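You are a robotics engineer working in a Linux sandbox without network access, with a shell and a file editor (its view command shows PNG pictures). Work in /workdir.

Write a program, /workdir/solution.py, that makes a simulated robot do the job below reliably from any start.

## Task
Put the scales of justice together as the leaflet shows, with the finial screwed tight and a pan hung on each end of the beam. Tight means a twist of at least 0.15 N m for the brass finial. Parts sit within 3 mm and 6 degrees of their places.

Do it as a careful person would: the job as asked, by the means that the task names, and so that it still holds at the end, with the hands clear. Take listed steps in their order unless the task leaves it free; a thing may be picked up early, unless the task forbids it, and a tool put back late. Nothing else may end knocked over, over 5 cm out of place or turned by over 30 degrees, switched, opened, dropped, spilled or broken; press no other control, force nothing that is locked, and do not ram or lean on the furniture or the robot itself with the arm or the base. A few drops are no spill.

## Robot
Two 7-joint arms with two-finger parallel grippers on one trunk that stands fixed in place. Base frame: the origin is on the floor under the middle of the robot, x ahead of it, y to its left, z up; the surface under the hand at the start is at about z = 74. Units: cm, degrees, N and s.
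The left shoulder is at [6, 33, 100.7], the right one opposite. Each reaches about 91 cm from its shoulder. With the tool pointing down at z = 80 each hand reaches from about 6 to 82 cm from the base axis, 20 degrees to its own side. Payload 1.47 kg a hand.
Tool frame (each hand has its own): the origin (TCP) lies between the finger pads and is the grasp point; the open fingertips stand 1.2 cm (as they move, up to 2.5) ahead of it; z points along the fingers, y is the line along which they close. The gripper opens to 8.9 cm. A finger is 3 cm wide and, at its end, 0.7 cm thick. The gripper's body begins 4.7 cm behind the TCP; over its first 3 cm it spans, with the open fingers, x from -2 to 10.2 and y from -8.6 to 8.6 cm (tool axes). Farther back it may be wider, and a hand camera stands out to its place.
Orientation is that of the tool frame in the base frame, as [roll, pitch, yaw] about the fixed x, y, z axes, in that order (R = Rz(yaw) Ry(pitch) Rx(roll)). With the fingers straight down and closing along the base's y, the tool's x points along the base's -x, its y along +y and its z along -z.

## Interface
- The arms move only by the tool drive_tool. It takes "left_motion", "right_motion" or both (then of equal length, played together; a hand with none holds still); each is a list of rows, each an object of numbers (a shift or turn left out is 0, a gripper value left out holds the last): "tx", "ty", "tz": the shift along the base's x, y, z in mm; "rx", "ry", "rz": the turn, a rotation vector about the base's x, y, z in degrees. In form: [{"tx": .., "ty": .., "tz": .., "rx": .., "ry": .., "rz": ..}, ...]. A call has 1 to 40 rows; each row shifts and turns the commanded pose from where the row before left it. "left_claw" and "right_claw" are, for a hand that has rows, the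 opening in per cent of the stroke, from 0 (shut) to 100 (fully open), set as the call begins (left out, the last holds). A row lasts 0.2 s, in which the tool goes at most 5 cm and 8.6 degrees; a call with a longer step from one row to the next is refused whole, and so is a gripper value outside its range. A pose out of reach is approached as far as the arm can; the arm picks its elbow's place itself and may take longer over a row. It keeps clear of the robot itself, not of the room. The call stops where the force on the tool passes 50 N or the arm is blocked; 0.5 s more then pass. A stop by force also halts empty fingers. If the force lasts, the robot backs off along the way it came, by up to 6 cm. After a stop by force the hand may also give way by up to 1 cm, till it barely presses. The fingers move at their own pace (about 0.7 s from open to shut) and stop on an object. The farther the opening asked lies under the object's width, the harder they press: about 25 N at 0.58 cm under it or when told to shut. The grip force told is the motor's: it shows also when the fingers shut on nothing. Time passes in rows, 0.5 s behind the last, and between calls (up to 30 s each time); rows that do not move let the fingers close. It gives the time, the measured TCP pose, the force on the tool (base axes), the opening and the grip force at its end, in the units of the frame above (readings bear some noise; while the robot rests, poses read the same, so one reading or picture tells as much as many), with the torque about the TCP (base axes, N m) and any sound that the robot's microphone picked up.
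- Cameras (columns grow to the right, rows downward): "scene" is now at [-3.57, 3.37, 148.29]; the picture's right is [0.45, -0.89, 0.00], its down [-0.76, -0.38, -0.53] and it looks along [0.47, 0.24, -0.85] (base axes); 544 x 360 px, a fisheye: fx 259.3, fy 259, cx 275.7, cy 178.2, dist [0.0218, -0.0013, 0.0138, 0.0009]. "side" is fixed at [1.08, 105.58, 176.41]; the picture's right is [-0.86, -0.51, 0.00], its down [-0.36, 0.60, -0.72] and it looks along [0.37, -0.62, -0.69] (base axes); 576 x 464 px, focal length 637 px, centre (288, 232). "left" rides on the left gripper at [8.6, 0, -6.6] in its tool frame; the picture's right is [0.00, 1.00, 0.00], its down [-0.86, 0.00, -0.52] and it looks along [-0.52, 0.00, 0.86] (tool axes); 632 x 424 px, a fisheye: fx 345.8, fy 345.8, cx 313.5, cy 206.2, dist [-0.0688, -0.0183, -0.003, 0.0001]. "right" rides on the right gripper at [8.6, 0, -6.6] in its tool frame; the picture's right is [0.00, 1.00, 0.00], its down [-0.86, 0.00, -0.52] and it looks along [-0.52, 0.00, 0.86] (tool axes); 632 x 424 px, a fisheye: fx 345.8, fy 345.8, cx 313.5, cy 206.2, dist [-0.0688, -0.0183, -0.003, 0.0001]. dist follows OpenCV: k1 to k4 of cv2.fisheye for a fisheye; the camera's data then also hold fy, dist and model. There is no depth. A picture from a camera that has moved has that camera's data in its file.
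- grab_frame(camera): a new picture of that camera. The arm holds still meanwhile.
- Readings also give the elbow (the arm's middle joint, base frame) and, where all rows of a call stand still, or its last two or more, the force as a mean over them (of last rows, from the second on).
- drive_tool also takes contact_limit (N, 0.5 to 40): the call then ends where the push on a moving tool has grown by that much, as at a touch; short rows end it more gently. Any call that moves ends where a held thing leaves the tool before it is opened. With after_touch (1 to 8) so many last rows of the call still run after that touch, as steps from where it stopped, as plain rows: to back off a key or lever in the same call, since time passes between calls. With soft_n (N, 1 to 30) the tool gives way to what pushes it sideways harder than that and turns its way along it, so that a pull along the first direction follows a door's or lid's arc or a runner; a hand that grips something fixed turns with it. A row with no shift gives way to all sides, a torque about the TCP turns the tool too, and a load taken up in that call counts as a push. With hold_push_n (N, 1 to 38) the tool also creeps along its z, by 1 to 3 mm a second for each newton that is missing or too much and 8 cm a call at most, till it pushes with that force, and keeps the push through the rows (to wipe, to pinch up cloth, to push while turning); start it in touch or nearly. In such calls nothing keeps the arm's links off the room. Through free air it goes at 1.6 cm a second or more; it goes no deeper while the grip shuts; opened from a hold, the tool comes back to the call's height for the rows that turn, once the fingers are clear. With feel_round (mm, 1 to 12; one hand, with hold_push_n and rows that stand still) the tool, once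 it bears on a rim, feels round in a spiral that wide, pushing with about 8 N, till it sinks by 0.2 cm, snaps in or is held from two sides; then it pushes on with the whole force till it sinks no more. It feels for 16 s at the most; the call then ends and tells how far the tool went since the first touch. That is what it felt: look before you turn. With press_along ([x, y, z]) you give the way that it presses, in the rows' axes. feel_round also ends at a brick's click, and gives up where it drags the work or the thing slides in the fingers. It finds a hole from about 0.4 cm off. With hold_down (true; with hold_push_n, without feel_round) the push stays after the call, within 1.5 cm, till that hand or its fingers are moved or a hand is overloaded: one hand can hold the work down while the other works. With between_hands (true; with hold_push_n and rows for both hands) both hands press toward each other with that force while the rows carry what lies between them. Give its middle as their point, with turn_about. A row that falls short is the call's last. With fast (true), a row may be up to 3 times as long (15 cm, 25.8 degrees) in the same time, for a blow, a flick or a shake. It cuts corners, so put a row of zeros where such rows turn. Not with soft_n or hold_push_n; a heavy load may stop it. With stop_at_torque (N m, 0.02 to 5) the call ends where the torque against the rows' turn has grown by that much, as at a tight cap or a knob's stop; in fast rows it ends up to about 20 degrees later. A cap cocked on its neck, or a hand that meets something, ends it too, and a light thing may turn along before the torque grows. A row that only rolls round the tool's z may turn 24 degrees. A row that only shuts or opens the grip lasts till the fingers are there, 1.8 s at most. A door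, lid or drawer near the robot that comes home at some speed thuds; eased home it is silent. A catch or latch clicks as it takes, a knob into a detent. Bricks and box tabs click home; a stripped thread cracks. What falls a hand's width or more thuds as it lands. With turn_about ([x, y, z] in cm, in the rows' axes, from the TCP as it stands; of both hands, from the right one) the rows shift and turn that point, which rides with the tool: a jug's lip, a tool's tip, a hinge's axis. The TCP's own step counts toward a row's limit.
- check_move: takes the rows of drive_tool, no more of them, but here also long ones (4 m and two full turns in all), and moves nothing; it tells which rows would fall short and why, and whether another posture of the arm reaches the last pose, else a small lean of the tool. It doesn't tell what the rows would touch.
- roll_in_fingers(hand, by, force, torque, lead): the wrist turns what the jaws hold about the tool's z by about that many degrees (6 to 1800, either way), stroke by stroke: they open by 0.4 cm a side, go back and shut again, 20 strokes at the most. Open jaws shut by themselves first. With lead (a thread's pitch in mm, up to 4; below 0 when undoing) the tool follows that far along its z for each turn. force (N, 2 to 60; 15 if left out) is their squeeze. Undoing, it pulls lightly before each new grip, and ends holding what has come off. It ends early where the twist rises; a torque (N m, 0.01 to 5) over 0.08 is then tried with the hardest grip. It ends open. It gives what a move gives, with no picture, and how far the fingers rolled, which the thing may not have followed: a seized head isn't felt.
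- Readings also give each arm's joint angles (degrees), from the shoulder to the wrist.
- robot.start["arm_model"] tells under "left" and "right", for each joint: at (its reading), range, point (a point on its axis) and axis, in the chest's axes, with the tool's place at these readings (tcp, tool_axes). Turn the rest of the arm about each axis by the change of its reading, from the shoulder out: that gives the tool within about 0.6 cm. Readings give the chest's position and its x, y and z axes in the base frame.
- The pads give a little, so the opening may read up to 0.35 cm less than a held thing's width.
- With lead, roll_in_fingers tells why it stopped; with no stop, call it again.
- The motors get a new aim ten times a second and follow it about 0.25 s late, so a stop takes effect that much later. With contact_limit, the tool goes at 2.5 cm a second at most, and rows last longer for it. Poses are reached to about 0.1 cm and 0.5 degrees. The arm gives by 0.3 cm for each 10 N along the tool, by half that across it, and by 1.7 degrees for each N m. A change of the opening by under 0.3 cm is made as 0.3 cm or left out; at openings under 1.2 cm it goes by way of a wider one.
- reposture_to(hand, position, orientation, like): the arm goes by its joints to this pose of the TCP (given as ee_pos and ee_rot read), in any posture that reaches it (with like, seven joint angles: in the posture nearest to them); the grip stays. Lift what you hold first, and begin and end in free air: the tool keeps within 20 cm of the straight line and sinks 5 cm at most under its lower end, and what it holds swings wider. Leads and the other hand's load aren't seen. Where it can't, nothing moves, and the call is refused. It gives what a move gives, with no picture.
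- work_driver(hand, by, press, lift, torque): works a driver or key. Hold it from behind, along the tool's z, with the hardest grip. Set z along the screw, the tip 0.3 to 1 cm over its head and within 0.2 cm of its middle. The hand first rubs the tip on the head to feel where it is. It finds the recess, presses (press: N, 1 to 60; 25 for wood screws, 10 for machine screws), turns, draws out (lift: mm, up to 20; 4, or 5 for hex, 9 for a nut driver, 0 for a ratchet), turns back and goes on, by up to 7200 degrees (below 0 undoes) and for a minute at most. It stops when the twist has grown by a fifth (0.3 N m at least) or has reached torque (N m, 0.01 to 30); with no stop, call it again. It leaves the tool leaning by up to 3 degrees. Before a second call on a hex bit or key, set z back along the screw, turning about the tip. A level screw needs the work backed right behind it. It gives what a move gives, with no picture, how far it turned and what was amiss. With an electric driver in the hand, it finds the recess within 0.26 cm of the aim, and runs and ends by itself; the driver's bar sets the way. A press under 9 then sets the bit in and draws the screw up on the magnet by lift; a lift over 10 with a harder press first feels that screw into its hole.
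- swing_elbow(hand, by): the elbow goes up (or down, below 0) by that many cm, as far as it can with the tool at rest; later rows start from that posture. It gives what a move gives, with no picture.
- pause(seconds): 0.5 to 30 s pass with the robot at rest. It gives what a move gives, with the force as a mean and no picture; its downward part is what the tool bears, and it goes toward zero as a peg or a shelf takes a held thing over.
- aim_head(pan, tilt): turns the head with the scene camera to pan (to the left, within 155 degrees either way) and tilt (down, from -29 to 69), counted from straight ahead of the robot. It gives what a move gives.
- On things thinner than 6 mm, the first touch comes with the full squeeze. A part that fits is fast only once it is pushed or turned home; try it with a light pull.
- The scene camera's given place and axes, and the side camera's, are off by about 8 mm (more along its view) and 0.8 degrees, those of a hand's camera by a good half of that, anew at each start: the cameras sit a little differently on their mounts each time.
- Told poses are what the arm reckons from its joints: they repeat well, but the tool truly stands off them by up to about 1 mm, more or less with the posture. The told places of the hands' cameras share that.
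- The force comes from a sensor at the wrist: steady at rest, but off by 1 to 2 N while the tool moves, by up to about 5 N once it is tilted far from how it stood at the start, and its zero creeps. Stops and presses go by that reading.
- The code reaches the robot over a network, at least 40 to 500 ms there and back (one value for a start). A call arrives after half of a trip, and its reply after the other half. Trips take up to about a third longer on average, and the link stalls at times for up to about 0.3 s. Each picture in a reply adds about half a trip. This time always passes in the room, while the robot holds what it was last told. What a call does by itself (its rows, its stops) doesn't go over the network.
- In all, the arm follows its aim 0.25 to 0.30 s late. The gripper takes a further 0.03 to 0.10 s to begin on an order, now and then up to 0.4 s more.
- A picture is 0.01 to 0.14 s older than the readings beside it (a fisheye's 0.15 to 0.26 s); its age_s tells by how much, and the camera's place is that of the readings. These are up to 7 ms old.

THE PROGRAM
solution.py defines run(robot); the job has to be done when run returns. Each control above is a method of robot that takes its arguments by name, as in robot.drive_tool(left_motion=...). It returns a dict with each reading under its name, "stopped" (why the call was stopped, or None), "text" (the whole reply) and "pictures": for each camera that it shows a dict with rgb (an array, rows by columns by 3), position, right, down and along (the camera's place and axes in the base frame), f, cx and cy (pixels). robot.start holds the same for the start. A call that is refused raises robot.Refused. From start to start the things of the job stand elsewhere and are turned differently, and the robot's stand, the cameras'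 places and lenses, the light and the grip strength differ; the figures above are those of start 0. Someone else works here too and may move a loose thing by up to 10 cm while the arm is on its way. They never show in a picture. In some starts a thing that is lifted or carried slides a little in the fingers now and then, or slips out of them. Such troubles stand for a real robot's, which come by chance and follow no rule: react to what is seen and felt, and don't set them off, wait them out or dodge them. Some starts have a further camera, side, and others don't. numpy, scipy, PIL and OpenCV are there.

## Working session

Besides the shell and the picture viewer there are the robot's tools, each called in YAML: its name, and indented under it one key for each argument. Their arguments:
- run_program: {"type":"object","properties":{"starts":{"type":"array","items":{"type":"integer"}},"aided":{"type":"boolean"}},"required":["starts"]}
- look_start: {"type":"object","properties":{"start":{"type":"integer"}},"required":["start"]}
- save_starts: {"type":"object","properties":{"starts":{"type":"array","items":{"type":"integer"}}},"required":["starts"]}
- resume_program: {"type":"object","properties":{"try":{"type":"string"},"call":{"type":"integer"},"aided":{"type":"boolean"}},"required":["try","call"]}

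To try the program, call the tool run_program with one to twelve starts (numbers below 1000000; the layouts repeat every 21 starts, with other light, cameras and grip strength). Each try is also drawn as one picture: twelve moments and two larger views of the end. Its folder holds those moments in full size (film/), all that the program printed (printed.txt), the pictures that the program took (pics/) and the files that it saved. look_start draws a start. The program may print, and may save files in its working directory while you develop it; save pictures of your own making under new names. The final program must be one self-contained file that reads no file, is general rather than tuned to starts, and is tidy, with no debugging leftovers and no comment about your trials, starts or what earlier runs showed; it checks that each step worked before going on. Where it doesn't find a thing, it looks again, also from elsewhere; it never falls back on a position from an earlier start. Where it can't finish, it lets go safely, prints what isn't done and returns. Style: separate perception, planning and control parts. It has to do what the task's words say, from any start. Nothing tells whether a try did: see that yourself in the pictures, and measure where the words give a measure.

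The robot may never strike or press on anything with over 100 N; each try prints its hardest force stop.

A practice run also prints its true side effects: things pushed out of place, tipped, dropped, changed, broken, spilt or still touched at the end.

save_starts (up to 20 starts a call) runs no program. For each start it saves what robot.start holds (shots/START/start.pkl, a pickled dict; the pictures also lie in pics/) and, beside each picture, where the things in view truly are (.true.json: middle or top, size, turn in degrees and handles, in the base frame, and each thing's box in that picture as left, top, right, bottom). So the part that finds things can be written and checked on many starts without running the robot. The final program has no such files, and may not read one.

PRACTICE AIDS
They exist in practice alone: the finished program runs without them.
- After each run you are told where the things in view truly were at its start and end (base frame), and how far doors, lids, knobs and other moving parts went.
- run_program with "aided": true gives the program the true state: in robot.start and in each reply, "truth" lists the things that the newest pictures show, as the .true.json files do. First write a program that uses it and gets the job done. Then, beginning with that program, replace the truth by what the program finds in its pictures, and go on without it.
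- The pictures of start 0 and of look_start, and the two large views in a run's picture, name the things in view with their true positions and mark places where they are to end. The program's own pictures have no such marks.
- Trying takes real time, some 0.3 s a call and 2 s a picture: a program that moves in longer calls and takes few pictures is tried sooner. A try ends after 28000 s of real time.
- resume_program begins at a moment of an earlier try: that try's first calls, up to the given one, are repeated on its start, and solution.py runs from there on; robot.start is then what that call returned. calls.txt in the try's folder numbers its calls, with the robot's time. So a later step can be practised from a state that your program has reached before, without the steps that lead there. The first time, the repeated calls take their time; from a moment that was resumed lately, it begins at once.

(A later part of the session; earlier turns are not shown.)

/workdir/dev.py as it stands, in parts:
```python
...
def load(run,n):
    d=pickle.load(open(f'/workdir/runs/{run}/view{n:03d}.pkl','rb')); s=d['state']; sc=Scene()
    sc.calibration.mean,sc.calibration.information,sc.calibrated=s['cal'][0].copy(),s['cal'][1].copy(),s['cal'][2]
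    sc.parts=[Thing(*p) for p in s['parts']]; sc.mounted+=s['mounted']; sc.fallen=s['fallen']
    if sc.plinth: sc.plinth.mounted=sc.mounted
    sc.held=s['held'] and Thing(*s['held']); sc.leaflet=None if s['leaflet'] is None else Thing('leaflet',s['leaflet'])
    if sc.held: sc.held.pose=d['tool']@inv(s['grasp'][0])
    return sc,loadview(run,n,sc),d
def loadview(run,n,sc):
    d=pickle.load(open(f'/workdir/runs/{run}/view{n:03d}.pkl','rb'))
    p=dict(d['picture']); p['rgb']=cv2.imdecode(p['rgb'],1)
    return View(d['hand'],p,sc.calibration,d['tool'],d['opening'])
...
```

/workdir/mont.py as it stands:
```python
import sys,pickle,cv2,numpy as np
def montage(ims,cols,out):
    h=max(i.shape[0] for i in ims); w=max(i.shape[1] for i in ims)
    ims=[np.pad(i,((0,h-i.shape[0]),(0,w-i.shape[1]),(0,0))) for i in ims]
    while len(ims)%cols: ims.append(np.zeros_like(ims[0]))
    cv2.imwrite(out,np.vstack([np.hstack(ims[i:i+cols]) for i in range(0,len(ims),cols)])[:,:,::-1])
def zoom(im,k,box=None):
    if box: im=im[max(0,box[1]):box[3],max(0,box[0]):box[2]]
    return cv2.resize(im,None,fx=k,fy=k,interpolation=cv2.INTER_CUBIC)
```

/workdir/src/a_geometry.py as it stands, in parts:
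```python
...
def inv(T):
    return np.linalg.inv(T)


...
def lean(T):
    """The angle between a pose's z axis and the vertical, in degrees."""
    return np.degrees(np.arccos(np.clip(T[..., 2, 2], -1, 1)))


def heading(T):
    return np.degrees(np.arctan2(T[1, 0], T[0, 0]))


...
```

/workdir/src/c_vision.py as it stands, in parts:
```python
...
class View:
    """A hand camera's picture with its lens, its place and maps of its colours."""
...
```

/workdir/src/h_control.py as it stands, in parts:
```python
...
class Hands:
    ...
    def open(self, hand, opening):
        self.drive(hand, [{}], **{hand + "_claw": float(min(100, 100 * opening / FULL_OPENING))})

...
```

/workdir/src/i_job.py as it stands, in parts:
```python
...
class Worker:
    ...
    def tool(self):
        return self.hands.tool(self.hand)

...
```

```bash
cd /workdir && sed -n "256,490p" runs/029_start78/out.txt | grep -v "route\|^  view\|_confirm.*plinth\|deviation.*beam" | cut -c1-215; cat > t.py <<'E'
import os; os.environ['OMP_NUM_THREADS']='1'
from dev import *
for n in range(27,60):
    try: d=pickle.load(open(f'runs/029_start78/view{n:03d}.pkl','rb'))
    except: break
    print(n,d['call'],[(t['centre'],t['yaw'],t.get('tilt')) for t in d['truth'] if 'pan' in t['name']])
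E
python3 t.py
```

```text
  choose (8.5s) pan cost 8.7 left w2.20 tool [76.47 10.   91.36] tilt 25 -> seat [77.39  9.56 81.43] yaw -18.3 lean 0.0
   #162 t=506 drive {'left_motion': 1, 'left_claw': 40.4} -> p[58.58, 3.19, 100.16] r[179.8, -30.2, 40.2] F[-0.5, -0.1, 0.2] T-0.02 w3.60 J[33, 20, 8, 90, -35, 68, 94] 
   #163 t=509 drive {'left_motion': 12} -> p[73.43, 11.49, 98.65] r[180.0, -25.2, -25.6] F[-0.2, -0.1, 0.3] T0.06 w3.60 J[0, 31, 22, 83, -11, 43, -3] 
  _confirm (0.1s) pan True [77.33  9.58 81.5 ] yaw -25.4 lean 0.1 fit 0.87 rise 0.00
   #166 t=511 drive {'left_motion': 1} -> p[73.73, 11.32, 97.86] r[179.8, -24.9, -25.0] F[-0.5, 0.0, 0.4] T0.06 w3.60 J[0, 32, 22, 82, -11, 43, -2] 
   #167 t=515 drive {'left_motion': 17, 'contact_limit': 6.0} -> p[76.42, 9.91, 91.53] r[179.9, -24.9, -25.1] F[-0.4, -0.1, 0.2] T0.05 w3.60 J[4, 42, 19, 77, -14, 39, 0] 
   #168 t=516 drive {'left_motion': 1, 'left_claw': 0.0} -> p[76.43, 9.94, 91.55] r[179.9, -24.9, -25.1] F[-0.2, 0.3, 0.9] T0.06 w2.53 J[4, 42, 19, 77, -14, 39, 0] 
   #169 t=518 drive {'left_motion': 1, 'left_claw': 40.4} -> p[76.42, 9.93, 91.54] r[179.9, -24.9, -25.1] F[-0.4, 0.0, 0.2] T0.05 w3.60 J[4, 42, 19, 77, -14, 39, 0] 
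   #170 t=520 drive {'left_motion': 11} -> p[73.36, 11.38, 98.79] r[179.9, -24.9, -25.1] F[-0.4, -0.1, 0.2] T0.06 w3.60 J[0, 31, 22, 83, -11, 44, -2] 
the fingers closed to 2.5 cm where the pan should be
   #173 t=524 drive {'left_motion': 1, 'left_claw': 100.0} -> p[73.38, 11.37, 98.78] r[179.9, -24.9, -25.1] F[-0.6, -0.1, 0.1] T0.07 w8.88 J[0, 31, 22, 83, -11, 44, -2] 
   #174 t=527 drive {'left_motion': 12} -> p[57.98, 39.93, 102.96] r[-179.7, -35.2, -0.2] F[-0.4, -0.2, 0.0] T0.06 w8.88 J[-19, -12, 10, 134, 16, 24, -21] 
   #177 t=532 drive {'left_motion': 16} -> p[58.06, 23.98, 103.03] r[179.7, -14.9, 90.1] F[-0.3, 0.1, 0.0] T-0.03 w8.88 J[-4, 14, 23, 91, -20, 82, 113] 
   #180 t=540 drive {'left_motion': 27} -> p[58.0, 32.04, 102.97] r[180.0, -15.0, -90.1] F[-0.3, 0.2, 0.1] T0.04 w8.88 J[-38, 10, 36, 97, 9, 75, -95] 
   #183 t=545 drive {'left_motion': 15} -> p[43.96, 51.97, 107.98] r[-180.0, 0.0, 0.1] F[-0.4, 0.3, 0.2] T0.01 w8.88 J[-49, -11, 20, 110, 4, 81, -30] 
   #184 t=546 repos {'hand': 'left', 'position': [44.0, 52.0, 108.0]} -> p[43.99, 52.0, 108.02] r[-180.0, 0.0, 0.0] F[-0.3, 0.2, 0.2] T0.01 w8.88 J[-27, -10, 1, 110, 0, 81, -27] 
   #185 t=548 drive {'right_motion': 1, 'right_claw': 100.0} -> p[44.0, -51.97, 107.96] r[180.0, -0.2, 0.1] F[0.0, -0.7, -0.2] T0.01 w8.88 J[-26, -11, -1, 110, 0, 81, -27] 
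   #186 t=553 drive {'right_motion': 17} -> p[57.99, -8.14, 103.01] r[-180.0, -34.8, 0.2] F[-0.1, -0.9, -0.2] T0.08 w8.88 J[-1, 0, 31, 119, -30, 34, 50] 
   #189 t=558 drive {'right_motion': 12} -> p[57.99, -5.99, 102.99] r[179.9, -11.9, -69.9] F[0.0, -0.6, -0.2] T0.0 w8.88 J[12, 27, 28, 74, -23, 86, 110] 
   #192 t=566 drive {'right_motion': 27} -> p[57.98, -5.96, 103.02] r[-179.8, -14.9, 109.9] F[0.3, -1.1, 0.0] T-0.01 w8.88 J[-24, 36, 66, 80, -19, 79, -71] 
  _confirm (0.3s) pan False [ 92.46 -54.77  77.48] yaw 88.2 lean 106.6 fit 0.22 rise 0.00
  _confirm (0.3s) pan False [ 92.46 -54.77  77.48] yaw 88.2 lean 106.6 fit 0.22 rise 0.00
  _confirm (0.3s) pan False [ 92.46 -54.77  77.48] yaw 88.2 lean 106.6 fit 0.22 rise 0.00
  survey (8.3s) plinth [69.29 12.2  73.98] yaw 161.2 lean 0.0; leaflet [86.5   7.   73.98] yaw 7.5 lean 0.0 cal [ 0.17  0.3  -0.54 -0.    0.   -0.    0.31  0.39  0.14 -0.    0.01 -0.   73.98]
   #195 t=580 drive {'right_motion': 18} -> p[43.95, -52.04, 108.05] r[179.9, -0.4, 0.1] F[0.0, -1.2, -0.5] T0.01 w8.88 J[-66, -14, 34, 110, 8, 81, -34] 
   #196 t=581 repos {'hand': 'right', 'position': [44.0, -52.0, 108.0]} -> p[43.98, -52.04, 108.02] r[-179.8, -0.1, 0.2] F[-0.2, -0.9, -0.3] T0.0 w8.88 J[-26, -11, -1, 110, 0, 81, -27] 
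   #197 t=584 drive {'right_motion': 10} -> p[44.0, -25.91, 103.97] r[179.8, -15.2, -20.4] F[-0.2, -0.8, 0.0] T0.03 w8.88 J[-13, -31, 24, 135, 5, 60, 27] 
   #200 t=588 drive {'right_motion': 9} -> p[64.05, -27.99, 102.97] r[-179.9, -24.9, -60.2] F[-0.1, -0.4, -0.3] T0.02 w8.88 J[-16, 16, 34, 93, -36, 71, 88] 
   #203 t=594 drive {'right_motion': 18} -> p[64.02, 2.07, 102.98] r[179.8, -25.0, 50.0] F[0.1, -0.9, -0.1] T0.03 w8.88 J[-16, 37, 62, 84, -32, 53, -3] 
   #206 t=600 drive {'right_motion': 20} -> p[43.96, -51.95, 108.03] r[180.0, 0.1, -0.2] F[-0.2, -1.0, -0.3] T0.0 w8.88 J[-71, -14, 39, 109, 9, 82, -34] 
   #207 t=602 repos {'hand': 'right', 'position': [44.0, -52.0, 108.0]} -> p[44.05, -52.06, 108.01] r[179.9, 0.0, -0.1] F[0.2, -0.8, -0.3] T0.0 w8.88 J[-26, -10, -1, 110, 0, 81, -26] 
   #208 t=606 drive {'right_motion': 18} -> p[41.99, -1.95, 104.03] r[-180.0, -10.2, 60.3] F[0.1, -0.9, -0.1] T0.0 w8.88 J[7, -10, 30, 116, 10, 63, -27] 
   #211 t=612 drive {'right_motion': 18} -> p[43.91, -51.96, 108.01] r[180.0, 0.2, -0.2] F[0.1, -0.6, -0.1] T0.0 w8.88 J[-22, -11, -4, 110, -1, 81, -26] 
   #212 t=613 repos {'hand': 'right', 'position': [44.0, -52.0, 108.0]} -> p[43.97, -52.01, 108.01] r[179.9, 0.2, -0.1] F[0.0, -0.8, -0.6] T0.0 w8.88 J[-22, -10, -4, 110, -1, 81, -26] 
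   #213 t=615 drive {'left_motion': 6} -> p[44.04, 47.93, 104.05] r[-180.0, -15.1, 19.9] F[-0.1, 0.1, 0.4] T0.0 w8.88 J[-28, -26, 5, 134, 4, 56, -4] 
   #216 t=618 drive {'left_motion': 8} -> p[64.02, 49.97, 102.97] r[180.0, -24.8, 60.1] F[-0.4, 0.2, 0.5] T-0.05 w8.88 J[-26, 13, 17, 97, -27, 57, 63] 
   #219 t=623 drive {'left_motion': 12} -> p[61.99, 16.08, 103.0] r[-180.0, -29.9, 0.1] F[-0.4, 0.3, 0.2] T0.02 w8.88 J[-12, 2, 32, 115, -18, 36, 32] 
   #222 t=627 drive {'left_motion': 11} -> p[41.98, 15.96, 103.93] r[179.9, -10.0, -59.9] F[-0.1, 0.3, 0.2] T0.03 w8.88 J[-2, -24, 20, 129, 16, 67, -48] 
  _confirm (0.9s) pan False [79.76  9.33 77.48] yaw 109.3 lean 106.6 fit 0.23 rise 0.00
  _confirm (0.9s) pan False [79.75  9.71 77.48] yaw 105.6 lean 106.6 fit 0.24 rise 0.00
  _confirm (0.9s) pan False [79.75  9.71 77.48] yaw 105.6 lean 106.6 fit 0.24 rise 0.00
  survey (21.1s) plinth [69.31 12.2  73.98] yaw 161.1 lean 0.0; leaflet [86.5   7.   73.98] yaw 7.5 lean 0.0 cal [ 0.17  0.3  -0.54 -0.    0.   -0.    0.31  0.39  0.14 -0.    0.01 -0.   73.98]
   #225 t=653 drive {'left_motion': 11} -> p[66.89, 26.06, 100.2] r[179.8, -29.9, -79.7] F[-0.4, 0.1, 0.5] T0.1 w8.88 J[-10, 24, 8, 85, 28, 70, -92] 
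   #228 t=657 drive {'left_motion': 11} -> p[56.1, 17.06, 100.15] r[180.0, -30.2, -19.9] F[-0.4, 0.1, 0.2] T0.05 w8.88 J[8, -8, 9, 132, 6, 26, -7] 
   #231 t=661 drive {'left_motion': 11} -> p[58.58, 3.16, 100.13] r[-179.9, -30.0, 39.8] F[-0.5, 0.0, 0.1] T-0.03 w8.88 J[28, 21, 14, 90, -37, 69, 94] 
  _confirm (5.4s) pan True [77.38  9.48 81.44] yaw -26.3 lean 0.1 fit 0.90 rise 0.00
  search (10.1s) plinth [69.31 12.2  73.98] yaw 161.1 lean 0.0 perched False fit 0.76; pan [77.38  9.48 81.44] yaw -26.3 lean 0.1 perched True fit 0.90
  choose (8.7s) pan cost 13.6 left w2.20 tool [76.42  9.94 91.41] tilt 25 -> seat [77.37  9.52 81.43] yaw -18.4 lean 0.0
   #234 t=683 drive {'left_motion': 1, 'left_claw': 40.4} -> p[58.59, 3.17, 100.19] r[-179.9, -30.0, 39.7] F[-0.4, 0.3, 0.5] T-0.04 w3.55 J[28, 21, 14, 90, -37, 69, 94] 
   #235 t=686 drive {'left_motion': 12} -> p[73.37, 11.44, 98.61] r[-179.8, -25.0, -26.5] F[-0.6, -0.2, 0.4] T0.07 w3.55 J[-4, 32, 28, 83, -15, 44, -1] 
  _confirm (0.1s) pan True [77.26  9.5  81.53] yaw -26.2 lean 0.2 fit 0.92 rise 0.00
   #238 t=688 drive {'left_motion': 1} -> p[73.69, 11.26, 97.87] r[-179.7, -25.0, -26.5] F[-0.5, 0.1, 0.6] T0.05 w3.55 J[-4, 33, 27, 82, -16, 43, -1] 
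   #239 t=692 drive {'left_motion': 17, 'contact_limit': 6.0} -> p[76.41, 9.92, 91.57] r[179.9, -24.7, -26.3] F[-0.5, 0.2, 0.4] T0.05 w3.55 J[-1, 43, 26, 76, -20, 40, 1] 
   #240 t=694 drive {'left_motion': 1, 'left_claw': 0.0} -> p[76.42, 9.96, 91.56] r[179.9, -24.7, -26.3] F[-0.2, 1.0, 0.5] T0.06 w2.53 J[-1, 43, 26, 76, -20, 40, 1] 
   #241 t=695 drive {'left_motion': 1, 'left_claw': 40.4} -> p[76.42, 9.95, 91.55] r[179.9, -24.7, -26.3] F[-0.5, 0.1, 0.4] T0.05 w3.60 J[-1, 43, 26, 76, -20, 40, 1] 
   #242 t=698 drive {'left_motion': 11} -> p[73.49, 11.38, 98.86] r[179.9, -24.7, -26.3] F[-0.4, 0.2, 0.2] T0.04 w3.60 J[-5, 33, 29, 82, -16, 45, 0] 
the fingers closed to 2.5 cm where the pan should be
   #245 t=701 drive {'left_motion': 1, 'left_claw': 100.0} -> p[73.5, 11.37, 98.85] r[179.9, -24.7, -26.3] F[-0.5, 0.2, 0.2] T0.05 w8.88 J[-5, 33, 29, 82, -16, 45, 0] 
   #246 t=704 drive {'left_motion': 12} -> p[58.01, 39.91, 103.05] r[180.0, -35.2, 0.1] F[-0.5, -0.1, 0.5] T0.04 w8.88 J[-27, -13, 18, 133, 20, 25, -23] 
   #249 t=710 drive {'left_motion': 16} -> p[58.05, 24.0, 103.01] r[179.9, -15.1, 90.0] F[-0.3, 0.4, 0.3] T-0.02 w8.88 J[-13, 15, 34, 91, -23, 83, 115] 
   #252 t=717 drive {'left_motion': 27} -> p[58.04, 31.97, 102.98] r[179.8, -15.1, -90.1] F[-0.3, 0.2, 0.3] T0.05 w8.88 J[-56, 15, 57, 97, 2, 75, -90] 
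   #255 t=722 drive {'left_motion': 15} -> p[43.99, 51.96, 107.96] r[-179.9, 0.0, -0.1] F[-0.4, 0.5, 0.2] T0.01 w8.88 J[-70, -14, 38, 110, 8, 81, -34] 
   #256 t=724 repos {'hand': 'left', 'position': [44.0, 52.0, 108.0]} -> p[44.03, 51.97, 107.98] r[180.0, -0.1, -0.1] F[-0.2, 0.4, 0.3] T0.01 w8.88 J[-27, -10, 0, 110, 0, 81, -27] 
   #257 t=728 drive {'right_motion': 17} -> p[58.01, -7.96, 103.04] r[-180.0, -35.3, 0.0] F[0.5, -0.9, -0.4] T0.07 w8.88 J[2, 0, 27, 119, -30, 34, 51] 
   #260 t=733 drive {'right_motion': 12} -> p[58.02, -6.06, 102.97] r[-179.7, -12.1, -69.9] F[0.1, -0.7, -0.5] T0.01 w8.88 J[13, 26, 27, 75, -23, 86, 110] 
   #263 t=740 drive {'right_motion': 27} -> p[57.98, -5.98, 102.97] r[179.9, -15.0, 110.0] F[0.2, -0.6, -0.3] T0.0 w8.88 J[-24, 36, 66, 80, -19, 79, -71] 
  _confirm (0.3s) pan False [ 96.28 -55.08  77.48] yaw 114.4 lean 106.6 fit 0.16 rise -0.00
  _confirm (0.3s) pan False [ 96.28 -55.08  77.48] yaw 114.4 lean 106.6 fit 0.16 rise -0.00
  _confirm (0.3s) pan False [ 96.28 -55.08  77.48] yaw 114.4 lean 106.6 fit 0.16 rise -0.00
  survey (8.4s) plinth [69.31 12.19 73.98] yaw 161.1 lean 0.0; leaflet [86.5   7.   73.98] yaw 7.5 lean 0.0 cal [ 0.17  0.3  -0.54 -0.    0.   -0.    0.31  0.39  0.14 -0.    0.01 -0.   73.98]
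   #266 t=754 drive {'right_motion': 18} -> p[44.0, -52.05, 107.96] r[-179.8, -0.1, 0.0] F[0.2, -0.2, -0.4] T-0.01 w8.88 J[-62, -12, 31, 110, 7, 81, -32] 
   #267 t=756 repos {'hand': 'right', 'position': [44.0, -52.0, 108.0]} -> p[43.99, -52.06, 108.0] r[-179.9, -0.1, 0.0] F[0.1, -0.5, 0.1] T-0.01 w8.88 J[-26, -10, 0, 110, 0, 81, -27] 
   #268 t=759 drive {'right_motion': 10} -> p[43.95, -25.96, 104.04] r[179.6, -15.1, -20.0] F[0.2, -0.6, -0.2] T0.02 w8.88 J[-14, -31, 24, 135, 5, 60, 26] 
   #271 t=763 drive {'right_motion': 9} -> p[64.08, -27.96, 102.94] r[180.0, -25.0, -59.8] F[0.4, -0.8, 0.0] T0.01 w8.88 J[-16, 17, 35, 93, -36, 71, 88] 
   #274 t=769 drive {'right_motion': 18} -> p[64.07, 1.95, 102.9] r[179.8, -24.8, 50.1] F[0.1, -0.8, -0.3] T0.04 w8.88 J[-16, 37, 62, 84, -32, 54, -3] 
   #277 t=776 drive {'right_motion': 20} -> p[44.07, -51.95, 107.95] r[-180.0, -0.2, 0.1] F[0.2, -0.9, -0.2] T0.0 w8.88 J[-71, -14, 39, 110, 9, 81, -34] 
   #278 t=778 repos {'hand': 'right', 'position': [44.0, -52.0, 108.0]} -> p[44.02, -52.01, 107.95] r[179.9, -0.1, 0.1] F[0.1, -0.6, -0.6] T0.0 w8.88 J[-26, -10, -1, 110, 0, 81, -26] 
   #279 t=782 drive {'right_motion': 18} -> p[41.97, -2.01, 104.04] r[180.0, -10.1, 60.1] F[0.0, -1.0, -0.2] T0.02 w8.88 J[7, -10, 30, 116, 10, 63, -27] 
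   #282 t=788 drive {'right_motion': 18} -> p[44.03, -51.96, 108.03] r[180.0, 0.0, 0.1] F[0.1, -0.6, 0.2] T0.01 w8.88 J[-22, -10, -4, 110, -1, 81, -26] 
   #283 t=789 repos {'hand': 'right', 'position': [44.0, -52.0, 108.0]} -> p[44.04, -51.99, 107.96] r[180.0, 0.0, 0.1] F[0.2, -0.9, -0.1] T0.01 w8.88 J[-22, -10, -4, 110, -1, 81, -26] 
   #284 t=791 drive {'left_motion': 6} -> p[43.96, 48.07, 104.02] r[179.8, -14.6, 20.2] F[-0.6, 0.4, 0.6] T-0.01 w8.88 J[-28, -25, 5, 134, 4, 57, -4] 
   #287 t=795 drive {'left_motion': 8} -> p[64.01, 49.98, 103.02] r[179.9, -24.9, 60.2] F[-0.4, 0.4, 0.3] T-0.05 w8.88 J[-25, 13, 17, 98, -27, 57, 63] 
   #290 t=800 drive {'left_motion': 12} -> p[61.99, 16.02, 103.0] r[-179.8, -30.0, -0.1] F[-0.4, 0.5, 0.5] T0.0 w8.88 J[-12, 2, 31, 115, -19, 36, 32] 
   #293 t=804 drive {'left_motion': 11} -> p[41.96, 15.98, 103.96] r[179.8, -10.1, -59.9] F[-0.4, 0.2, 0.2] T0.05 w8.88 J[-1, -24, 19, 129, 16, 67, -48] 
  _confirm (0.9s) pan False [79.51  9.68 77.48] yaw 105.4 lean 106.6 fit 0.22 rise 0.00
  _confirm (0.9s) pan False [79.78  9.71 77.48] yaw 106.1 lean 106.6 fit 0.24 rise -0.00
  _confirm (1.0s) pan False [79.78  9.71 77.48] yaw 106.1 lean 106.6 fit 0.24 rise -0.00
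  survey (23.4s) plinth [69.32 12.19 73.98] yaw 161.0 lean 0.0; leaflet [86.5   7.   73.98] yaw 7.5 lean 0.0 cal [ 0.17  0.3  -0.54 -0.    0.   -0.    0.31  0.39  0.14 -0.    0.01 -0.   73.98]
   #296 t=831 drive {'left_motion': 11} -> p[66.91, 25.99, 100.26] r[-179.8, -29.9, -80.0] F[-0.4, 0.6, 0.5] T0.09 w8.88 J[-10, 24, 8, 85, 28, 70, -92] 
   #299 t=835 drive {'left_motion': 11} -> p[56.16, 16.97, 100.22] r[179.8, -29.8, -19.9] F[-0.5, 0.5, 0.3] T0.03 w8.88 J[8, -8, 9, 132, 6, 26, -7] 
   #302 t=840 drive {'left_motion': 11} -> p[58.59, 3.18, 100.23] r[179.8, -30.1, 40.0] F[-0.5, 0.8, 0.5] T-0.07 w8.88 J[28, 21, 14, 90, -37, 69, 94] 
  _confirm (5.4s) pan True [77.39  9.48 81.43] yaw -26.7 lean 0.1 fit 0.90 rise 0.00
  search (9.7s) plinth [69.32 12.19 73.98] yaw 161.0 lean 0.0 perched False fit 0.76; pan [77.39  9.48 81.43] yaw -26.7 lean 0.1 perched True fit 0.90
  choose (8.8s) pan cost 15.4 left w2.20 tool [76.58 10.17 91.65] tilt 25 -> seat [77.38  9.5  81.43] yaw -18.5 lean 0.0
   #305 t=860 drive {'left_motion': 1, 'left_claw': 40.4} -> p[58.57, 3.16, 100.23] r[179.8, -30.0, 39.9] F[-0.5, 0.7, 0.5] T-0.06 w3.55 J[28, 21, 14, 90, -37, 69, 94] 
   #306 t=865 drive {'left_motion': 17} -> p[74.01, 12.39, 98.9] r[179.8, 25.1, 138.3] F[-0.6, 0.5, 0.4] T0.06 w3.55 J[8, 32, 9, 78, 9, 48, 148] 
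  _confirm (0.1s) pan True [77.36  9.43 81.45] yaw -27.0 lean 0.1 fit 0.90 rise 0.00
   #309 t=867 drive {'left_motion': 1} -> p[74.33, 12.13, 98.07] r[179.9, 25.4, 137.8] F[-0.5, 0.4, 0.6] T0.06 w3.55 J[8, 33, 9, 78, 9, 47, 147] 
   #310 t=871 drive {'left_motion': 17, 'contact_limit': 6.0} -> p[76.6, 10.14, 91.7] r[-179.9, 25.4, 137.8] F[-0.6, 0.6, 0.4] T0.05 w3.55 J[10, 42, 8, 74, 9, 42, 147] 
   #311 t=872 drive {'left_motion': 1, 'left_claw': 0.0} -> p[76.62, 10.26, 91.91] r[179.9, 25.5, 137.8] F[-1.1, 2.5, 2.9] T0.06 w2.08 J[10, 42, 8, 74, 9, 42, 147] 
   #312 t=874 drive {'left_motion': 5} -> p[76.67, 10.27, 93.96] r[-179.9, 25.4, 137.8] F[-0.6, 0.7, -0.3] T0.04 w2.08 J[10, 41, 8, 72, 9, 45, 148] 
   #313 t=875 drive {'left_motion': 1} -> p[76.64, 10.29, 94.59] r[-179.9, 25.4, 137.8] F[-0.5, 0.7, -0.2] T0.03 w2.03 J[10, 41, 8, 71, 9, 46, 148] 
   #314 t=877 drive {'left_motion': 5} -> p[78.82, 9.52, 94.58] r[-179.9, 25.4, 137.8] F[-0.5, 0.8, 0.2] T0.04 w2.03 J[11, 47, 7, 60, 8, 50, 149] 
   #315 t=879 drive {'left_motion': 8} -> p[80.62, 15.17, 94.55] r[179.6, 25.7, 137.6] F[-0.6, 0.5, -0.1] T0.06 w2.03 J[6, 48, 7, 58, 10, 52, 143] 
   #316 t=881 drive {'left_motion': 4} -> p[80.56, 15.02, 94.27] r[179.9, 25.0, 146.5] F[-0.4, 0.7, -0.3] T0.04 w2.03 J[9, 47, 4, 61, 9, 49, 153] 
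  locate_held (0.3s) [81.59 13.94 83.89] yaw -12.2 lean 2.7 in tool [ 3.17 -0.31 10.04] fit 0.72
   #319 t=884 drive {'left_motion': 1, 'contact_limit': 6.0} -> p[80.56, 15.03, 94.54] r[177.9, 23.4, 139.1] F[-0.4, 0.6, 0.1] T0.04 w2.03 J[9, 49, 5, 56, 8, 54, 147] 
   #320 t=888 drive {'left_motion': 14, 'contact_limit': 6.0} -> p[78.68, 9.3, 94.5] r[177.9, 23.4, 139.1] F[-0.3, 0.6, 0.0] T0.03 w2.03 J[14, 47, 4, 60, 6, 51, 153] 
  locate_held (0.3s) [79.52  8.61 84.05] yaw -17.7 lean 0.5 in tool [ 3.15 -0.36 10.03] fit 0.91
   #323 t=892 drive {'left_motion': 7, 'contact_limit': 6.0} -> p[76.54, 10.18, 94.62] r[177.6, 23.1, 138.5] F[-0.4, 0.6, -0.1] T0.03 w2.03 J[14, 41, 4, 70, 7, 47, 151] 
  locate_held (0.3s) [77.38  9.51 84.1 ] yaw -17.9 lean 0.2 in tool [ 3.15 -0.36 10.06] fit 0.90
   #326 t=895 drive {'left_motion': 4, 'contact_limit': 6.0} -> p[76.56, 10.15, 93.94] r[177.6, 23.1, 137.5] F[-0.5, 0.4, -0.1] T0.05 w2.03 J[13, 41, 4, 70, 7, 47, 150] 
  locate_held (0.3s) [77.4   9.49 83.47] yaw -18.8 lean 0.2 in tool [ 3.14 -0.34 10.07] fit 0.92
   #329 t=898 drive {'left_motion': 1, 'contact_limit': 6.0} -> p[76.46, 10.12, 93.98] r[177.6, 23.1, 137.5] F[-0.5, 0.4, 0.0] T0.05 w2.03 J[14, 41, 4, 71, 7, 47, 150] 
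   #330 t=901 drive {'left_motion': 13, 'contact_limit': 3.0} -> p[76.55, 10.13, 92.0] r[177.6, 23.1, 137.5] F[-0.3, 0.4, 1.0] T0.05 w2.03 J[12, 42, 6, 72, 5, 44, 151] left joints allow a turn about the tool's z of:
  lower (3.2s) pan over 0.07
   #331 t=902 drive {'left_motion': 1, 'left_claw': 40.4} -> p[76.55, 10.13, 91.99] r[177.6, 23.1, 137.5] F[-0.4, 0.4, 0.5] T0.05 w3.55 J[12, 42, 6, 72, 5, 44, 151] 
   #332 t=905 drive {'left_motion': 11} -> p[73.95, 12.0, 99.34] r[177.6, 23.1, 137.5] F[-0.3, 0.5, 0.2] T0.04 w3.55 J[11, 32, 6, 76, 6, 50, 150] 
  deviation (0.1s) pan [ 0.04 -0.04  0.03] yaw -0.2 lean 0.2 fit 0.92
the pan sits 0.6 mm and 0.3 degrees from its place
   #335 t=908 drive {'left_motion': 1, 'left_claw': 100.0} -> p[73.96, 12.0, 99.38] r[177.6, 23.1, 137.5] F[-0.3, 0.5, 0.3] T0.03 w8.88 J[11, 32, 6, 76, 6, 50, 150] 
   #336 t=916 drive {'left_motion': 31} -> p[66.84, 26.0, 100.2] r[179.9, -30.3, -79.9] F[-0.3, 0.4, 0.5] T0.08 w8.88 J[-44, 33, 54, 87, 4, 65, -78] 
   #339 t=920 drive {'left_motion': 14} -> p[44.0, 51.98, 107.97] r[-180.0, -0.2, 0.1] F[-0.1, 0.5, 0.5] T0.02 w8.88 J[-57, -12, 27, 110, 6, 81, -32] 
27 128 [([54.0, 25.7, 78.3], 164.0, 0), ([61.3, 15.0, 85.8], 159.0, 0)]
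28 134 [([81.5, 14.0, 88.2], 174.0, 4), ([61.3, 15.0, 85.8], 159.0, 0)]
29 138 [([79.9, 8.6, 88.2], 157.0, 7), ([61.3, 15.0, 85.8], 159.0, 0)]
30 142 [([77.3, 9.6, 88.3], 155.0, 0), ([61.3, 15.0, 85.8], 159.0, 0)]
31 145 [([77.3, 9.6, 87.7], 155.0, 0), ([61.3, 15.0, 85.8], 159.0, 0)]
32 151 [([77.4, 9.6, 85.8], 155.0, 0), ([61.3, 15.0, 85.8], 159.0, 0)]
33 155 [([77.4, 9.6, 85.8], 155.0, 0), ([61.3, 15.0, 85.8], 159.0, 0)]
34 158 [([77.4, 9.6, 85.8], 155.0, 0), ([61.3, 15.0, 85.8], 159.0, 0)]
35 161 [([77.4, 9.6, 85.8], 155.0, 0), ([61.3, 15.0, 85.8], 159.0, 0)]
36 165 [([77.4, 9.6, 85.8], 155.0, 0), ([61.3, 15.0, 85.8], 159.0, 0)]
37 172 [([77.3, 9.5, 85.8], 154.0, 0), ([61.3, 15.0, 85.8], 159.0, 0)]
38 176 [([77.3, 9.5, 85.8], 154.0, 0), ([61.3, 15.0, 85.8], 159.0, 0)]
39 179 [([77.3, 9.5, 85.8], 154.0, 0), ([61.3, 15.0, 85.8], 159.0, 0)]
40 182 [([77.3, 9.5, 85.8], 154.0, 0), ([61.3, 15.0, 85.8], 159.0, 0)]
41 188 [([77.3, 9.5, 85.8], 154.0, 0), ([61.3, 15.0, 85.8], 159.0, 0)]
42 191 [([77.3, 9.5, 85.8], 154.0, 0), ([61.3, 15.0, 85.8], 159.0, 0)]
43 194 [([77.3, 9.5, 85.8], 154.0, 0), ([61.3, 15.0, 85.8], 159.0, 0)]
44 199 [([77.3, 9.5, 85.8], 154.0, 0), ([61.3, 15.0, 85.8], 159.0, 0)]
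45 202 [([77.3, 9.5, 85.8], 154.0, 0), ([61.3, 15.0, 85.8], 159.0, 0)]
46 205 [([77.3, 9.5, 85.8], 154.0, 0), ([61.3, 15.0, 85.8], 159.0, 0)]
47 210 [([77.3, 9.5, 85.8], 154.0, 0), ([61.3, 15.0, 85.8], 159.0, 0)]
48 215 [([77.3, 9.5, 85.8], 154.0, 0), ([61.3, 15.0, 85.8], 159.0, 0)]
49 218 [([77.3, 9.5, 85.8], 154.0, 0), ([61.3, 15.0, 85.8], 159.0, 0)]
50 221 [([77.3, 9.5, 85.8], 154.0, 0), ([61.3, 15.0, 85.8], 159.0, 0)]
51 224 [([77.3, 9.5, 85.8], 154.0, 0), ([61.3, 15.0, 85.8], 159.0, 0)]
52 227 [([77.3, 9.5, 85.8], 154.0, 0), ([61.3, 15.0, 85.8], 159.0, 0)]
53 230 [([77.3, 9.5, 85.8], 154.0, 0), ([61.3, 15.0, 85.8], 159.0, 0)]
54 233 [([77.3, 9.5, 85.8], 154.0, 0), ([61.3, 15.0, 85.8], 159.0, 0)]
55 237 [([77.3, 9.5, 85.8], 154.0, 0), ([61.3, 15.0, 85.8], 159.0, 0)]
56 244 [([77.3, 9.5, 85.8], 154.0, 0), ([61.3, 15.0, 85.8], 159.0, 0)]
57 248 [([77.3, 9.5, 85.8], 154.0, 0), ([61.3, 15.0, 85.8], 159.0, 0)]
58 251 [([77.3, 9.5, 85.8], 154.0, 0), ([61.3, 15.0, 85.8], 159.0, 0)]
59 254 [([77.3, 9.5, 85.8], 154.0, 0), ([61.3, 15.0, 85.8], 159.0, 0)]
```

```bash
cd /workdir && cat runs/028_start78/pics/305_left.json; echo; sed -n 1,140p src/c_vision.py
```

```text
{"position": [81.9, 7.19, 104.41], "right": [-0.4909, -0.871, -0.0151], "down": [-0.8711, 0.4906, 0.0245], "along": [-0.0139, 0.0252, -0.9996], "f": 345.8, "cx": 313.5, "cy": 206.2, "fy": 345.8, "dist": [-0.0688, -0.0183, -0.003, 0.0001], "model": "fisheye", "age_s": 0.174}
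# ---------------------------------------------------------------------------
# Perception: pictures and their cameras
# ---------------------------------------------------------------------------

NOMINAL_TABLE = 74.0
COARSE = 2               # masks and silhouettes use every second pixel


class Calibration:
    """What is known of both hand cameras' mounts and of the table's height."""

    def __init__(self):
        self.mean = np.r_[np.zeros(12), NOMINAL_TABLE]
        self.information = np.diag(np.r_[[0.6] * 3, [0.008] * 3, [0.6] * 3, [0.008] * 3, 0.05] ** -2.0)

    @staticmethod
    def slot(hand):
        return slice(6 * HANDS.index(hand), 6 * HANDS.index(hand) + 6)

    @property
    def table(self):
        return self.mean[12]


class View:
    """A hand camera's picture with its lens, its place and maps of its colours."""

    def __init__(self, hand, picture, calibration, tool, opening):
        self.hand, self.calibration, self.tool = hand, calibration, tool
        self.fingers = hand_shape(opening, 0.12), tool
        self.rgb = np.asarray(picture["rgb"])[..., :3]
        self.size = np.array(self.rgb.shape[1::-1])
        self.focal = np.array([picture["f"], picture.get("fy", picture["f"])])
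        self.centre = np.array([picture["cx"], picture["cy"]])
        self.bend = np.asarray(picture["dist"])
        u, _, vt = np.linalg.svd(np.column_stack([picture[k] for k in ("right", "down", "along")]))
        self.told = pose(u @ vt, picture["position"])
        self.smooth = cv2.GaussianBlur(self.rgb.astype(np.float32), (0, 0), 0.6)
        self.maps = self._colour_maps()
        self.grid = np.stack(np.meshgrid(*(np.arange(0, n, COARSE) for n in self.size)), -1)

    @property
    def pose(self):
        return self.told @ twist(self.calibration.mean[Calibration.slot(self.hand)])

    def _bent(self, angle):
        return angle * np.polyval(np.r_[self.bend[::-1], 1], angle * angle)

    def image(self, points):
        """Pixels of points given in the camera's frame."""
        radius = np.hypot(points[..., 0], points[..., 1]) + 1e-12
        angle = np.arctan2(radius, points[..., 2])
        bent = self._bent(np.minimum(angle, 1.35)) + np.maximum(angle - 1.35, 0)
        return self.centre + self.focal * points[..., :2] * (bent / radius)[..., None]

    def project(self, points):
        return self.image(apply(inv(self.pose), points))

    def rays(self, pixels):
        flat = (np.asarray(pixels, float) - self.centre) / self.focal
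        bent = np.linalg.norm(flat, axis=-1, keepdims=True) + 1e-12
        angles = np.linspace(0, 1.35, 200)
        angle = np.interp(bent, self._bent(angles), angles)
        return np.concatenate([flat / bent * np.sin(angle), np.cos(angle)], -1) @ self.pose[:3, :3].T

    def cast(self, pixels, height):
        """Where the rays through these pixels meet a level plane."""
        eye, ray = self.pose[:3, 3], self.rays(pixels)
        return eye + ray * ((height - eye[2]) / np.minimum(ray[..., 2], -1e-3))[..., None]

    def shows(self, pixels, margin=0):
        inside = ((pixels >= margin) & (pixels <= self.size - 1 - margin)).all(-1)
        return inside & (np.linalg.norm((pixels - self.centre) / self.focal, axis=-1) < 0.93)

    def sample(self, layer, pixels):
        grid = pixels.astype(np.float32).reshape(len(pixels), -1, 2)
        values = cv2.remap(layer, grid[..., 0], grid[..., 1], cv2.INTER_LINEAR, borderMode=cv2.BORDER_REPLICATE)
        return values.reshape(pixels.shape[:-1] + layer.shape[2:])

    def behind(self, shape, T):
        """A coarse mask of the rays that meet a large shape."""
        eye = self.pose[:3, 3]
        far = eye + 200 * self.rays(self.grid).reshape(-1, 3)
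        return shape.hides(apply(inv(T), eye), apply(inv(T), far)).reshape(self.grid.shape[:2])

    def outlines(self, shape, T):
        """The outlines of a small shape's solids, in coarse pixels."""
        pixels = (self.project(apply(T, shape.corners)) / COARSE).astype(np.float32)
        return [cv2.convexHull(part)[:, 0] for part in np.split(pixels, shape.splits)]

    def silhouette(self, shape, T):
        return paint(self.outlines(shape, T), np.zeros(2), self.grid.shape[1::-1])

    def _colour_maps(self):
        """Maps from 0 to 1 for each material, judged against the table's own tint."""
        soft = cv2.GaussianBlur(self.rgb.astype(np.float32), (0, 0), 0.9)
        red, green, blue = np.moveaxis(np.log(soft + 8), -1, 0)
        yellowness, redness, light = green - blue, red - green, soft.mean(-1)
        spots = np.stack(np.meshgrid(np.arange(30, 85, 1.5), np.arange(-35, 68, 1.5), NOMINAL_TABLE), -1).reshape(-1, 3)
        pixels = self.project(spots)
        pixels = pixels[self.shows(pixels)].astype(int)
        if len(pixels) < 50:
            pixels = np.argwhere(light[::8, ::8] >= np.median(light))[:, ::-1] * 8
        tints = np.array([layer[pixels[:, 1], pixels[:, 0]] for layer in (yellowness, redness, light)]).T
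        tints = tints[tints[:, 2] >= 0.5 * np.percentile(tints[:, 2], 75)]
        warmth = tints[:, 0] + tints[:, 1]
        tint = np.median(tints[warmth < np.percentile(warmth, 15) + 0.07], axis=0)
        yellowness, redness, light = yellowness - tint[0], redness - tint[1], light / tint[2]
        warmth = yellowness + redness

        def above(layer, level, width):
            return np.clip((layer - level) / width + 0.5, 0, 1).astype(np.float32)

        lit = above(light, 0.15, 0.1)
        brass = above(warmth, 0.45, 0.3) * above(yellowness, 0.05, 0.1) * above(redness, 0.08, 0.1) * lit
        marble = above(yellowness - redness, 0.085, 0.05) * above(yellowness, 0.06, 0.05) * (1 - brass) * lit
        table = (above(-warmth, -0.12, 0.08) * above(-yellowness, -0.06, 0.05) * above(yellowness, -0.15, 0.05)
                 * above(light, 0.35, 0.1))
        glare = np.maximum(above(light, 1.45, 0.2), above(soft.min(-1), 235, 15)) * above(warmth, 0.14, 0.08)
        return {"brass": brass, "marble": marble, "table": table, "glare": glare}


def paint(outlines, origin, size):
    canvas = np.zeros(tuple(size[::-1]), np.uint8)
    for outline in outlines:
        cv2.fillConvexPoly(canvas, np.round((outline - origin) * 16).astype(np.int32), 1, shift=4)
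    return canvas > 0


def grown(mask, radius):
    kernel = cv2.getStructuringElement(cv2.MORPH_ELLIPSE, (2 * radius + 1,) * 2)
    return cv2.dilate(mask.astype(np.uint8), kernel) > 0


# ---------------------------------------------------------------------------
# Perception: fitting shapes to the edges in pictures
# ---------------------------------------------------------------------------

ARM_SLACK = np.r_[[0.04] * 3, [0.001] * 3]       # how far a told hand pose may be off
EDGE_NOISE = 1.0                                 # px, allowing for neighbours that err alike
```

```bash
cd /workdir && sed -n 140,275p src/c_vision.py
```

```text
EDGE_NOISE = 1.0                                 # px, allowing for neighbours that err alike


class Body:
    """Pieces that move as one, with the doubt about their pose.

    The doubt is a shift (cm) and a turn (rad) in the axes of a frame."""

    def __init__(self, pieces, frame, doubt, grounded=False):
        self.start, self.frame, self.doubt, self.grounded = list(pieces), frame, np.asarray(doubt, float), grounded
        self.motion = np.eye(4)
        self.support = self.edges = 0

    @property
    def pieces(self):
        return [(shape, colour, self.motion @ T) for shape, colour, T in self.start]

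    @property
    def fit(self):
        """The share of the visible outline that lies on edges."""
        return self.support / (self.edges + 10)


class Trace:
    """A piece's visible outline in a view, with the picture sampled across it."""

    def __init__(self, view, camera, piece, screens, reach):
        shape, self.colour, T = piece
        eye = apply(inv(T), camera[:3, 3])
        points, tangents = shape.contour(eye)
        to_camera = inv(camera) @ T
        keep = view.shows(view.image(apply(to_camera, points)), 4) & ~shape.hides(eye, points)
        for other, place in screens:
            keep[keep] = ~other.hides(apply(inv(place), camera[:3, 3]), apply(inv(place) @ T, points[keep]))
        points, tangents = points[keep], tangents[keep]
        across = unit(np.cross(tangents, points - eye))
        behind = [shape.hides(eye, eye + 4 * (points + side * 0.07 * across - eye)) for side in (1, -1)]
        self.inward = behind[0].astype(int) - behind[1]
        self.world, self.local = apply(T, points), apply(to_camera, points)
        self.pixels = view.image(self.local)
        rates = np.stack([view.image(self.local + 0.01 * axis) - self.pixels for axis in np.eye(3)], -1) / 0.01
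        along = unit(np.einsum("nij,nj->ni", rates, tangents @ to_camera[:3, :3].T))
        self.normals = along[:, ::-1] * (1, -1)
        self.gradient = np.einsum("ni,nij->nj", self.normals, rates)
        self.inward = self.inward * np.sign((self.gradient * (across @ to_camera[:3, :3].T)).sum(1))
        self.steps = np.arange(-reach - 1, reach + 1.1, 0.5)
        self.strength = self._strength(view, along) if len(points) else np.zeros((0, len(self.steps)))

    def _strength(self, view, along):
        steps = np.r_[self.steps[0] - 0.5, self.steps, self.steps[-1] + 0.5]
        grid = (self.pixels[:, None, None] + steps[:, None, None] * self.normals[:, None, None]
                + np.array([-1, 0, 1])[:, None] * along[:, None, None])
        colours = view.sample(view.smooth, grid).mean(2)
        change = colours[:, 2:] - colours[:, :-2]
        light = change.mean(2, keepdims=True)
        strength = np.sqrt(light[..., 0] ** 2 + 3 * ((change - light) ** 2).sum(2))
        material = np.pad(view.sample(view.maps[self.colour], grid[:, :, 1]), ((0, 0), (3, 3)), mode="edge")
        entering = (material[:, 8:] - material[:, :-8]) * self.inward[:, None]
        self.belief = np.where(self.inward[:, None] != 0, np.clip(0.4 + entering, 0.15, 1.0), 0.6)
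        return strength

    def best_shift(self, reach):
        """The shift in the picture that lays most of the outline on edges."""
        span = np.arange(-reach, reach + 0.1, 0.5 if reach < 10 else 1.0)
        shifts = np.stack(np.meshgrid(span, span), -1).reshape(-1, 2)
        shifts = shifts[np.linalg.norm(shifts, axis=1) <= reach]
        index = np.round((self.normals @ shifts.T - self.steps[0]) * 2).astype(int)
        return shifts, np.take_along_axis(np.sqrt(self.strength) * self.belief, index, 1).sum(0)

    def offsets(self, shift_px, width):
        """Each sample's distance to its edge in px, and a weight for it."""
        s = self.strength
        peak = (s[:, 1:-1] >= s[:, 2:]) & (s[:, 1:-1] > s[:, :-2]) & (s[:, 1:-1] > 4)
        near = np.exp(-0.5 * ((self.steps[1:-1] - (self.normals @ shift_px)[:, None]) / width) ** 2)
        merit = peak * np.sqrt(s[:, 1:-1]) * self.belief[:, 1:-1] * near
        rows, best = np.arange(len(s)), merit.argmax(1) + 1
        before, top, after = s[rows, best - 1], s[rows, best], s[rows, best + 1]
        offset = self.steps[best] + 0.25 * (before - after) / np.minimum(before - 2 * top + after, -1e-6)
        return offset, (merit.max(1) > 0.05) * np.minimum(1, top / 20)


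def adjust(bodies, views, screens=(), reaches=(8, 5, 3, 2, 2, 2), learn=False):
    """Move the bodies so that their outlines lie on the edges in the views.

    Screens are other (shape, pose) pairs that may hide them. With learn, the
    cameras' mounts and the table's height are improved as well."""
    calibration = views[0].calibration
    first_body = 13 + 6 * len(views)
    prior = np.diag(np.r_[np.zeros(13), np.concatenate([ARM_SLACK] * len(views) + [b.doubt for b in bodies]) ** -2.0])
    prior[:13, :13] = calibration.information if learn else np.eye(13) * 1e12
    state = np.zeros(len(prior))
    for reach in reaches:
        normal, pull = prior.copy(), -prior @ state
        for body in bodies:
            body.support = body.edges = 0
        for v, view in enumerate(views):
            mount, own = Calibration.slot(view.hand), slice(13 + 6 * v, 19 + 6 * v)
            camera = view.pose @ twist(state[mount] + state[own])
            for b, body in enumerate(bodies):
                traces = []
                for i, piece in enumerate(body.pieces):
                    others = [(s, T) for o in bodies for j, (s, _, T) in enumerate(o.pieces) if (o, j) != (body, i)]
                    traces.append(Trace(view, camera, piece, others + list(screens) + [view.fingers], reach))
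                traces = [t for t in traces if len(t.pixels) > 5]
                jump = np.zeros(2)
                if reach > 2 and traces:
                    votes = [t.best_shift(reach) for t in traces]
                    jump = votes[0][0][np.argmax(sum(merit for _, merit in votes))]
                for trace in traces:
                    offset, weight = trace.offsets(jump, 1.5 + 0.1 * reach)
                    body.edges += len(offset)
                    body.support += np.sum((weight > 0) & (np.abs(offset) < 1.0))
                    weight = weight / (1 + ((offset - trace.normals @ jump) / (0.25 * reach)) ** 2) / EDGE_NOISE ** 2
                    rates = np.zeros((len(offset), len(state)))
                    rates[:, mount] = rates[:, own] = -np.c_[trace.gradient, np.cross(trace.local, trace.gradient)]
                    gradient = trace.gradient @ camera[:3, :3].T
                    frame = body.frame @ shift(*state[first_body + 6 * b:][:3])
                    framed = gradient @ frame[:3, :3]
                    rates[:, first_body + 6 * b:][:, :6] = np.c_[framed, np.cross(apply(inv(frame), trace.world), framed)]
                    rates[:, 12] = gradient[:, 2] * body.grounded
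                    normal += rates.T @ (rates * weight[:, None])
                    pull += rates.T @ (weight * offset)
        state += np.linalg.solve(normal, pull)
        for b, body in enumerate(bodies):
            moved = body.frame @ twist(state[first_body + 6 * b:][:6]) @ inv(body.frame)
            body.motion = shift(z=state[12] * body.grounded) @ moved
    if learn:
        calibration.mean += state[:13]
        calibration.information = np.linalg.inv(np.linalg.inv(normal)[:13, :13])
```

```bash
cd /workdir && cat >> dev.py <<'E'
def rawview(run,name,sc,like,opening):
    """a view from an unaided run's picture; like = a dev pkl of the same start and hand"""
    p=json.load(open(f'/workdir/runs/{run}/pics/{name}.json')); p['rgb']=cv2.imread(f'/workdir/runs/{run}/pics/{name}.png')[:,:,::-1].copy()
    hand=name.split('_')[1]; v0=View(hand,like['picture']|dict(rgb=p['rgb']),sc.calibration,like['tool'],opening)
    v=View(hand,p,sc.calibration,np.eye(4),opening); tool=v.told@inv(v0.told)@like['tool']
    return View(hand,p,sc.calibration,tool,opening)
E
cat > t.py <<'E'
import os; os.environ['OMP_NUM_THREADS']='1'
from dev import *
sc,v,d=load('029_start78',30)
def P(T): return '%s yaw %.1f lean %.1f'%(T[:3,3].round(2),heading(T),lean(T))
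ims=[]
for name,o in (('294_left',3.6),('301_left',2.1),('305_left',2.1),('309_left',2.1),('313_left',2.1),('323_left',3.6)):
    w=rawview('028_start78',name,sc,d,o); print(name,P(w.tool),Rotation.from_matrix(w.tool[:3,:3]).as_euler('xyz',degrees=True).round(1))
    ims.append(zoom(w.rgb,2.4,(190,110,450,340)))
ims+= [zoom(loadview('029_start78',n,sc).rgb,2.4,(190,110,450,340)) for n in (29,30,31)]
montage(ims,3,'v/a.png')
E
python3 t.py
```

```text
294_left [50.1  28.04 91.27] yaw -31.1 lean 155.1 [-179.9  -24.9  -31.1]
301_left [80.46 15.05 94.13] yaw -33.4 lean 154.9 [179.9 -25.1 -33.4]
305_left [78.2   9.47 94.38] yaw -29.9 lean 150.3 [-178.9  -29.7  -29.9]
309_left [75.57 11.16 94.18] yaw -38.2 lean 149.8 [-175.7  -29.9  -38.2]
313_left [75.92 11.14 93.54] yaw -38.4 lean 150.1 [-175.4  -29.5  -38.4]
323_left [72.21 13.77 98.98] yaw -38.2 lean 151.5 [-178.   -28.4  -38.2]
```

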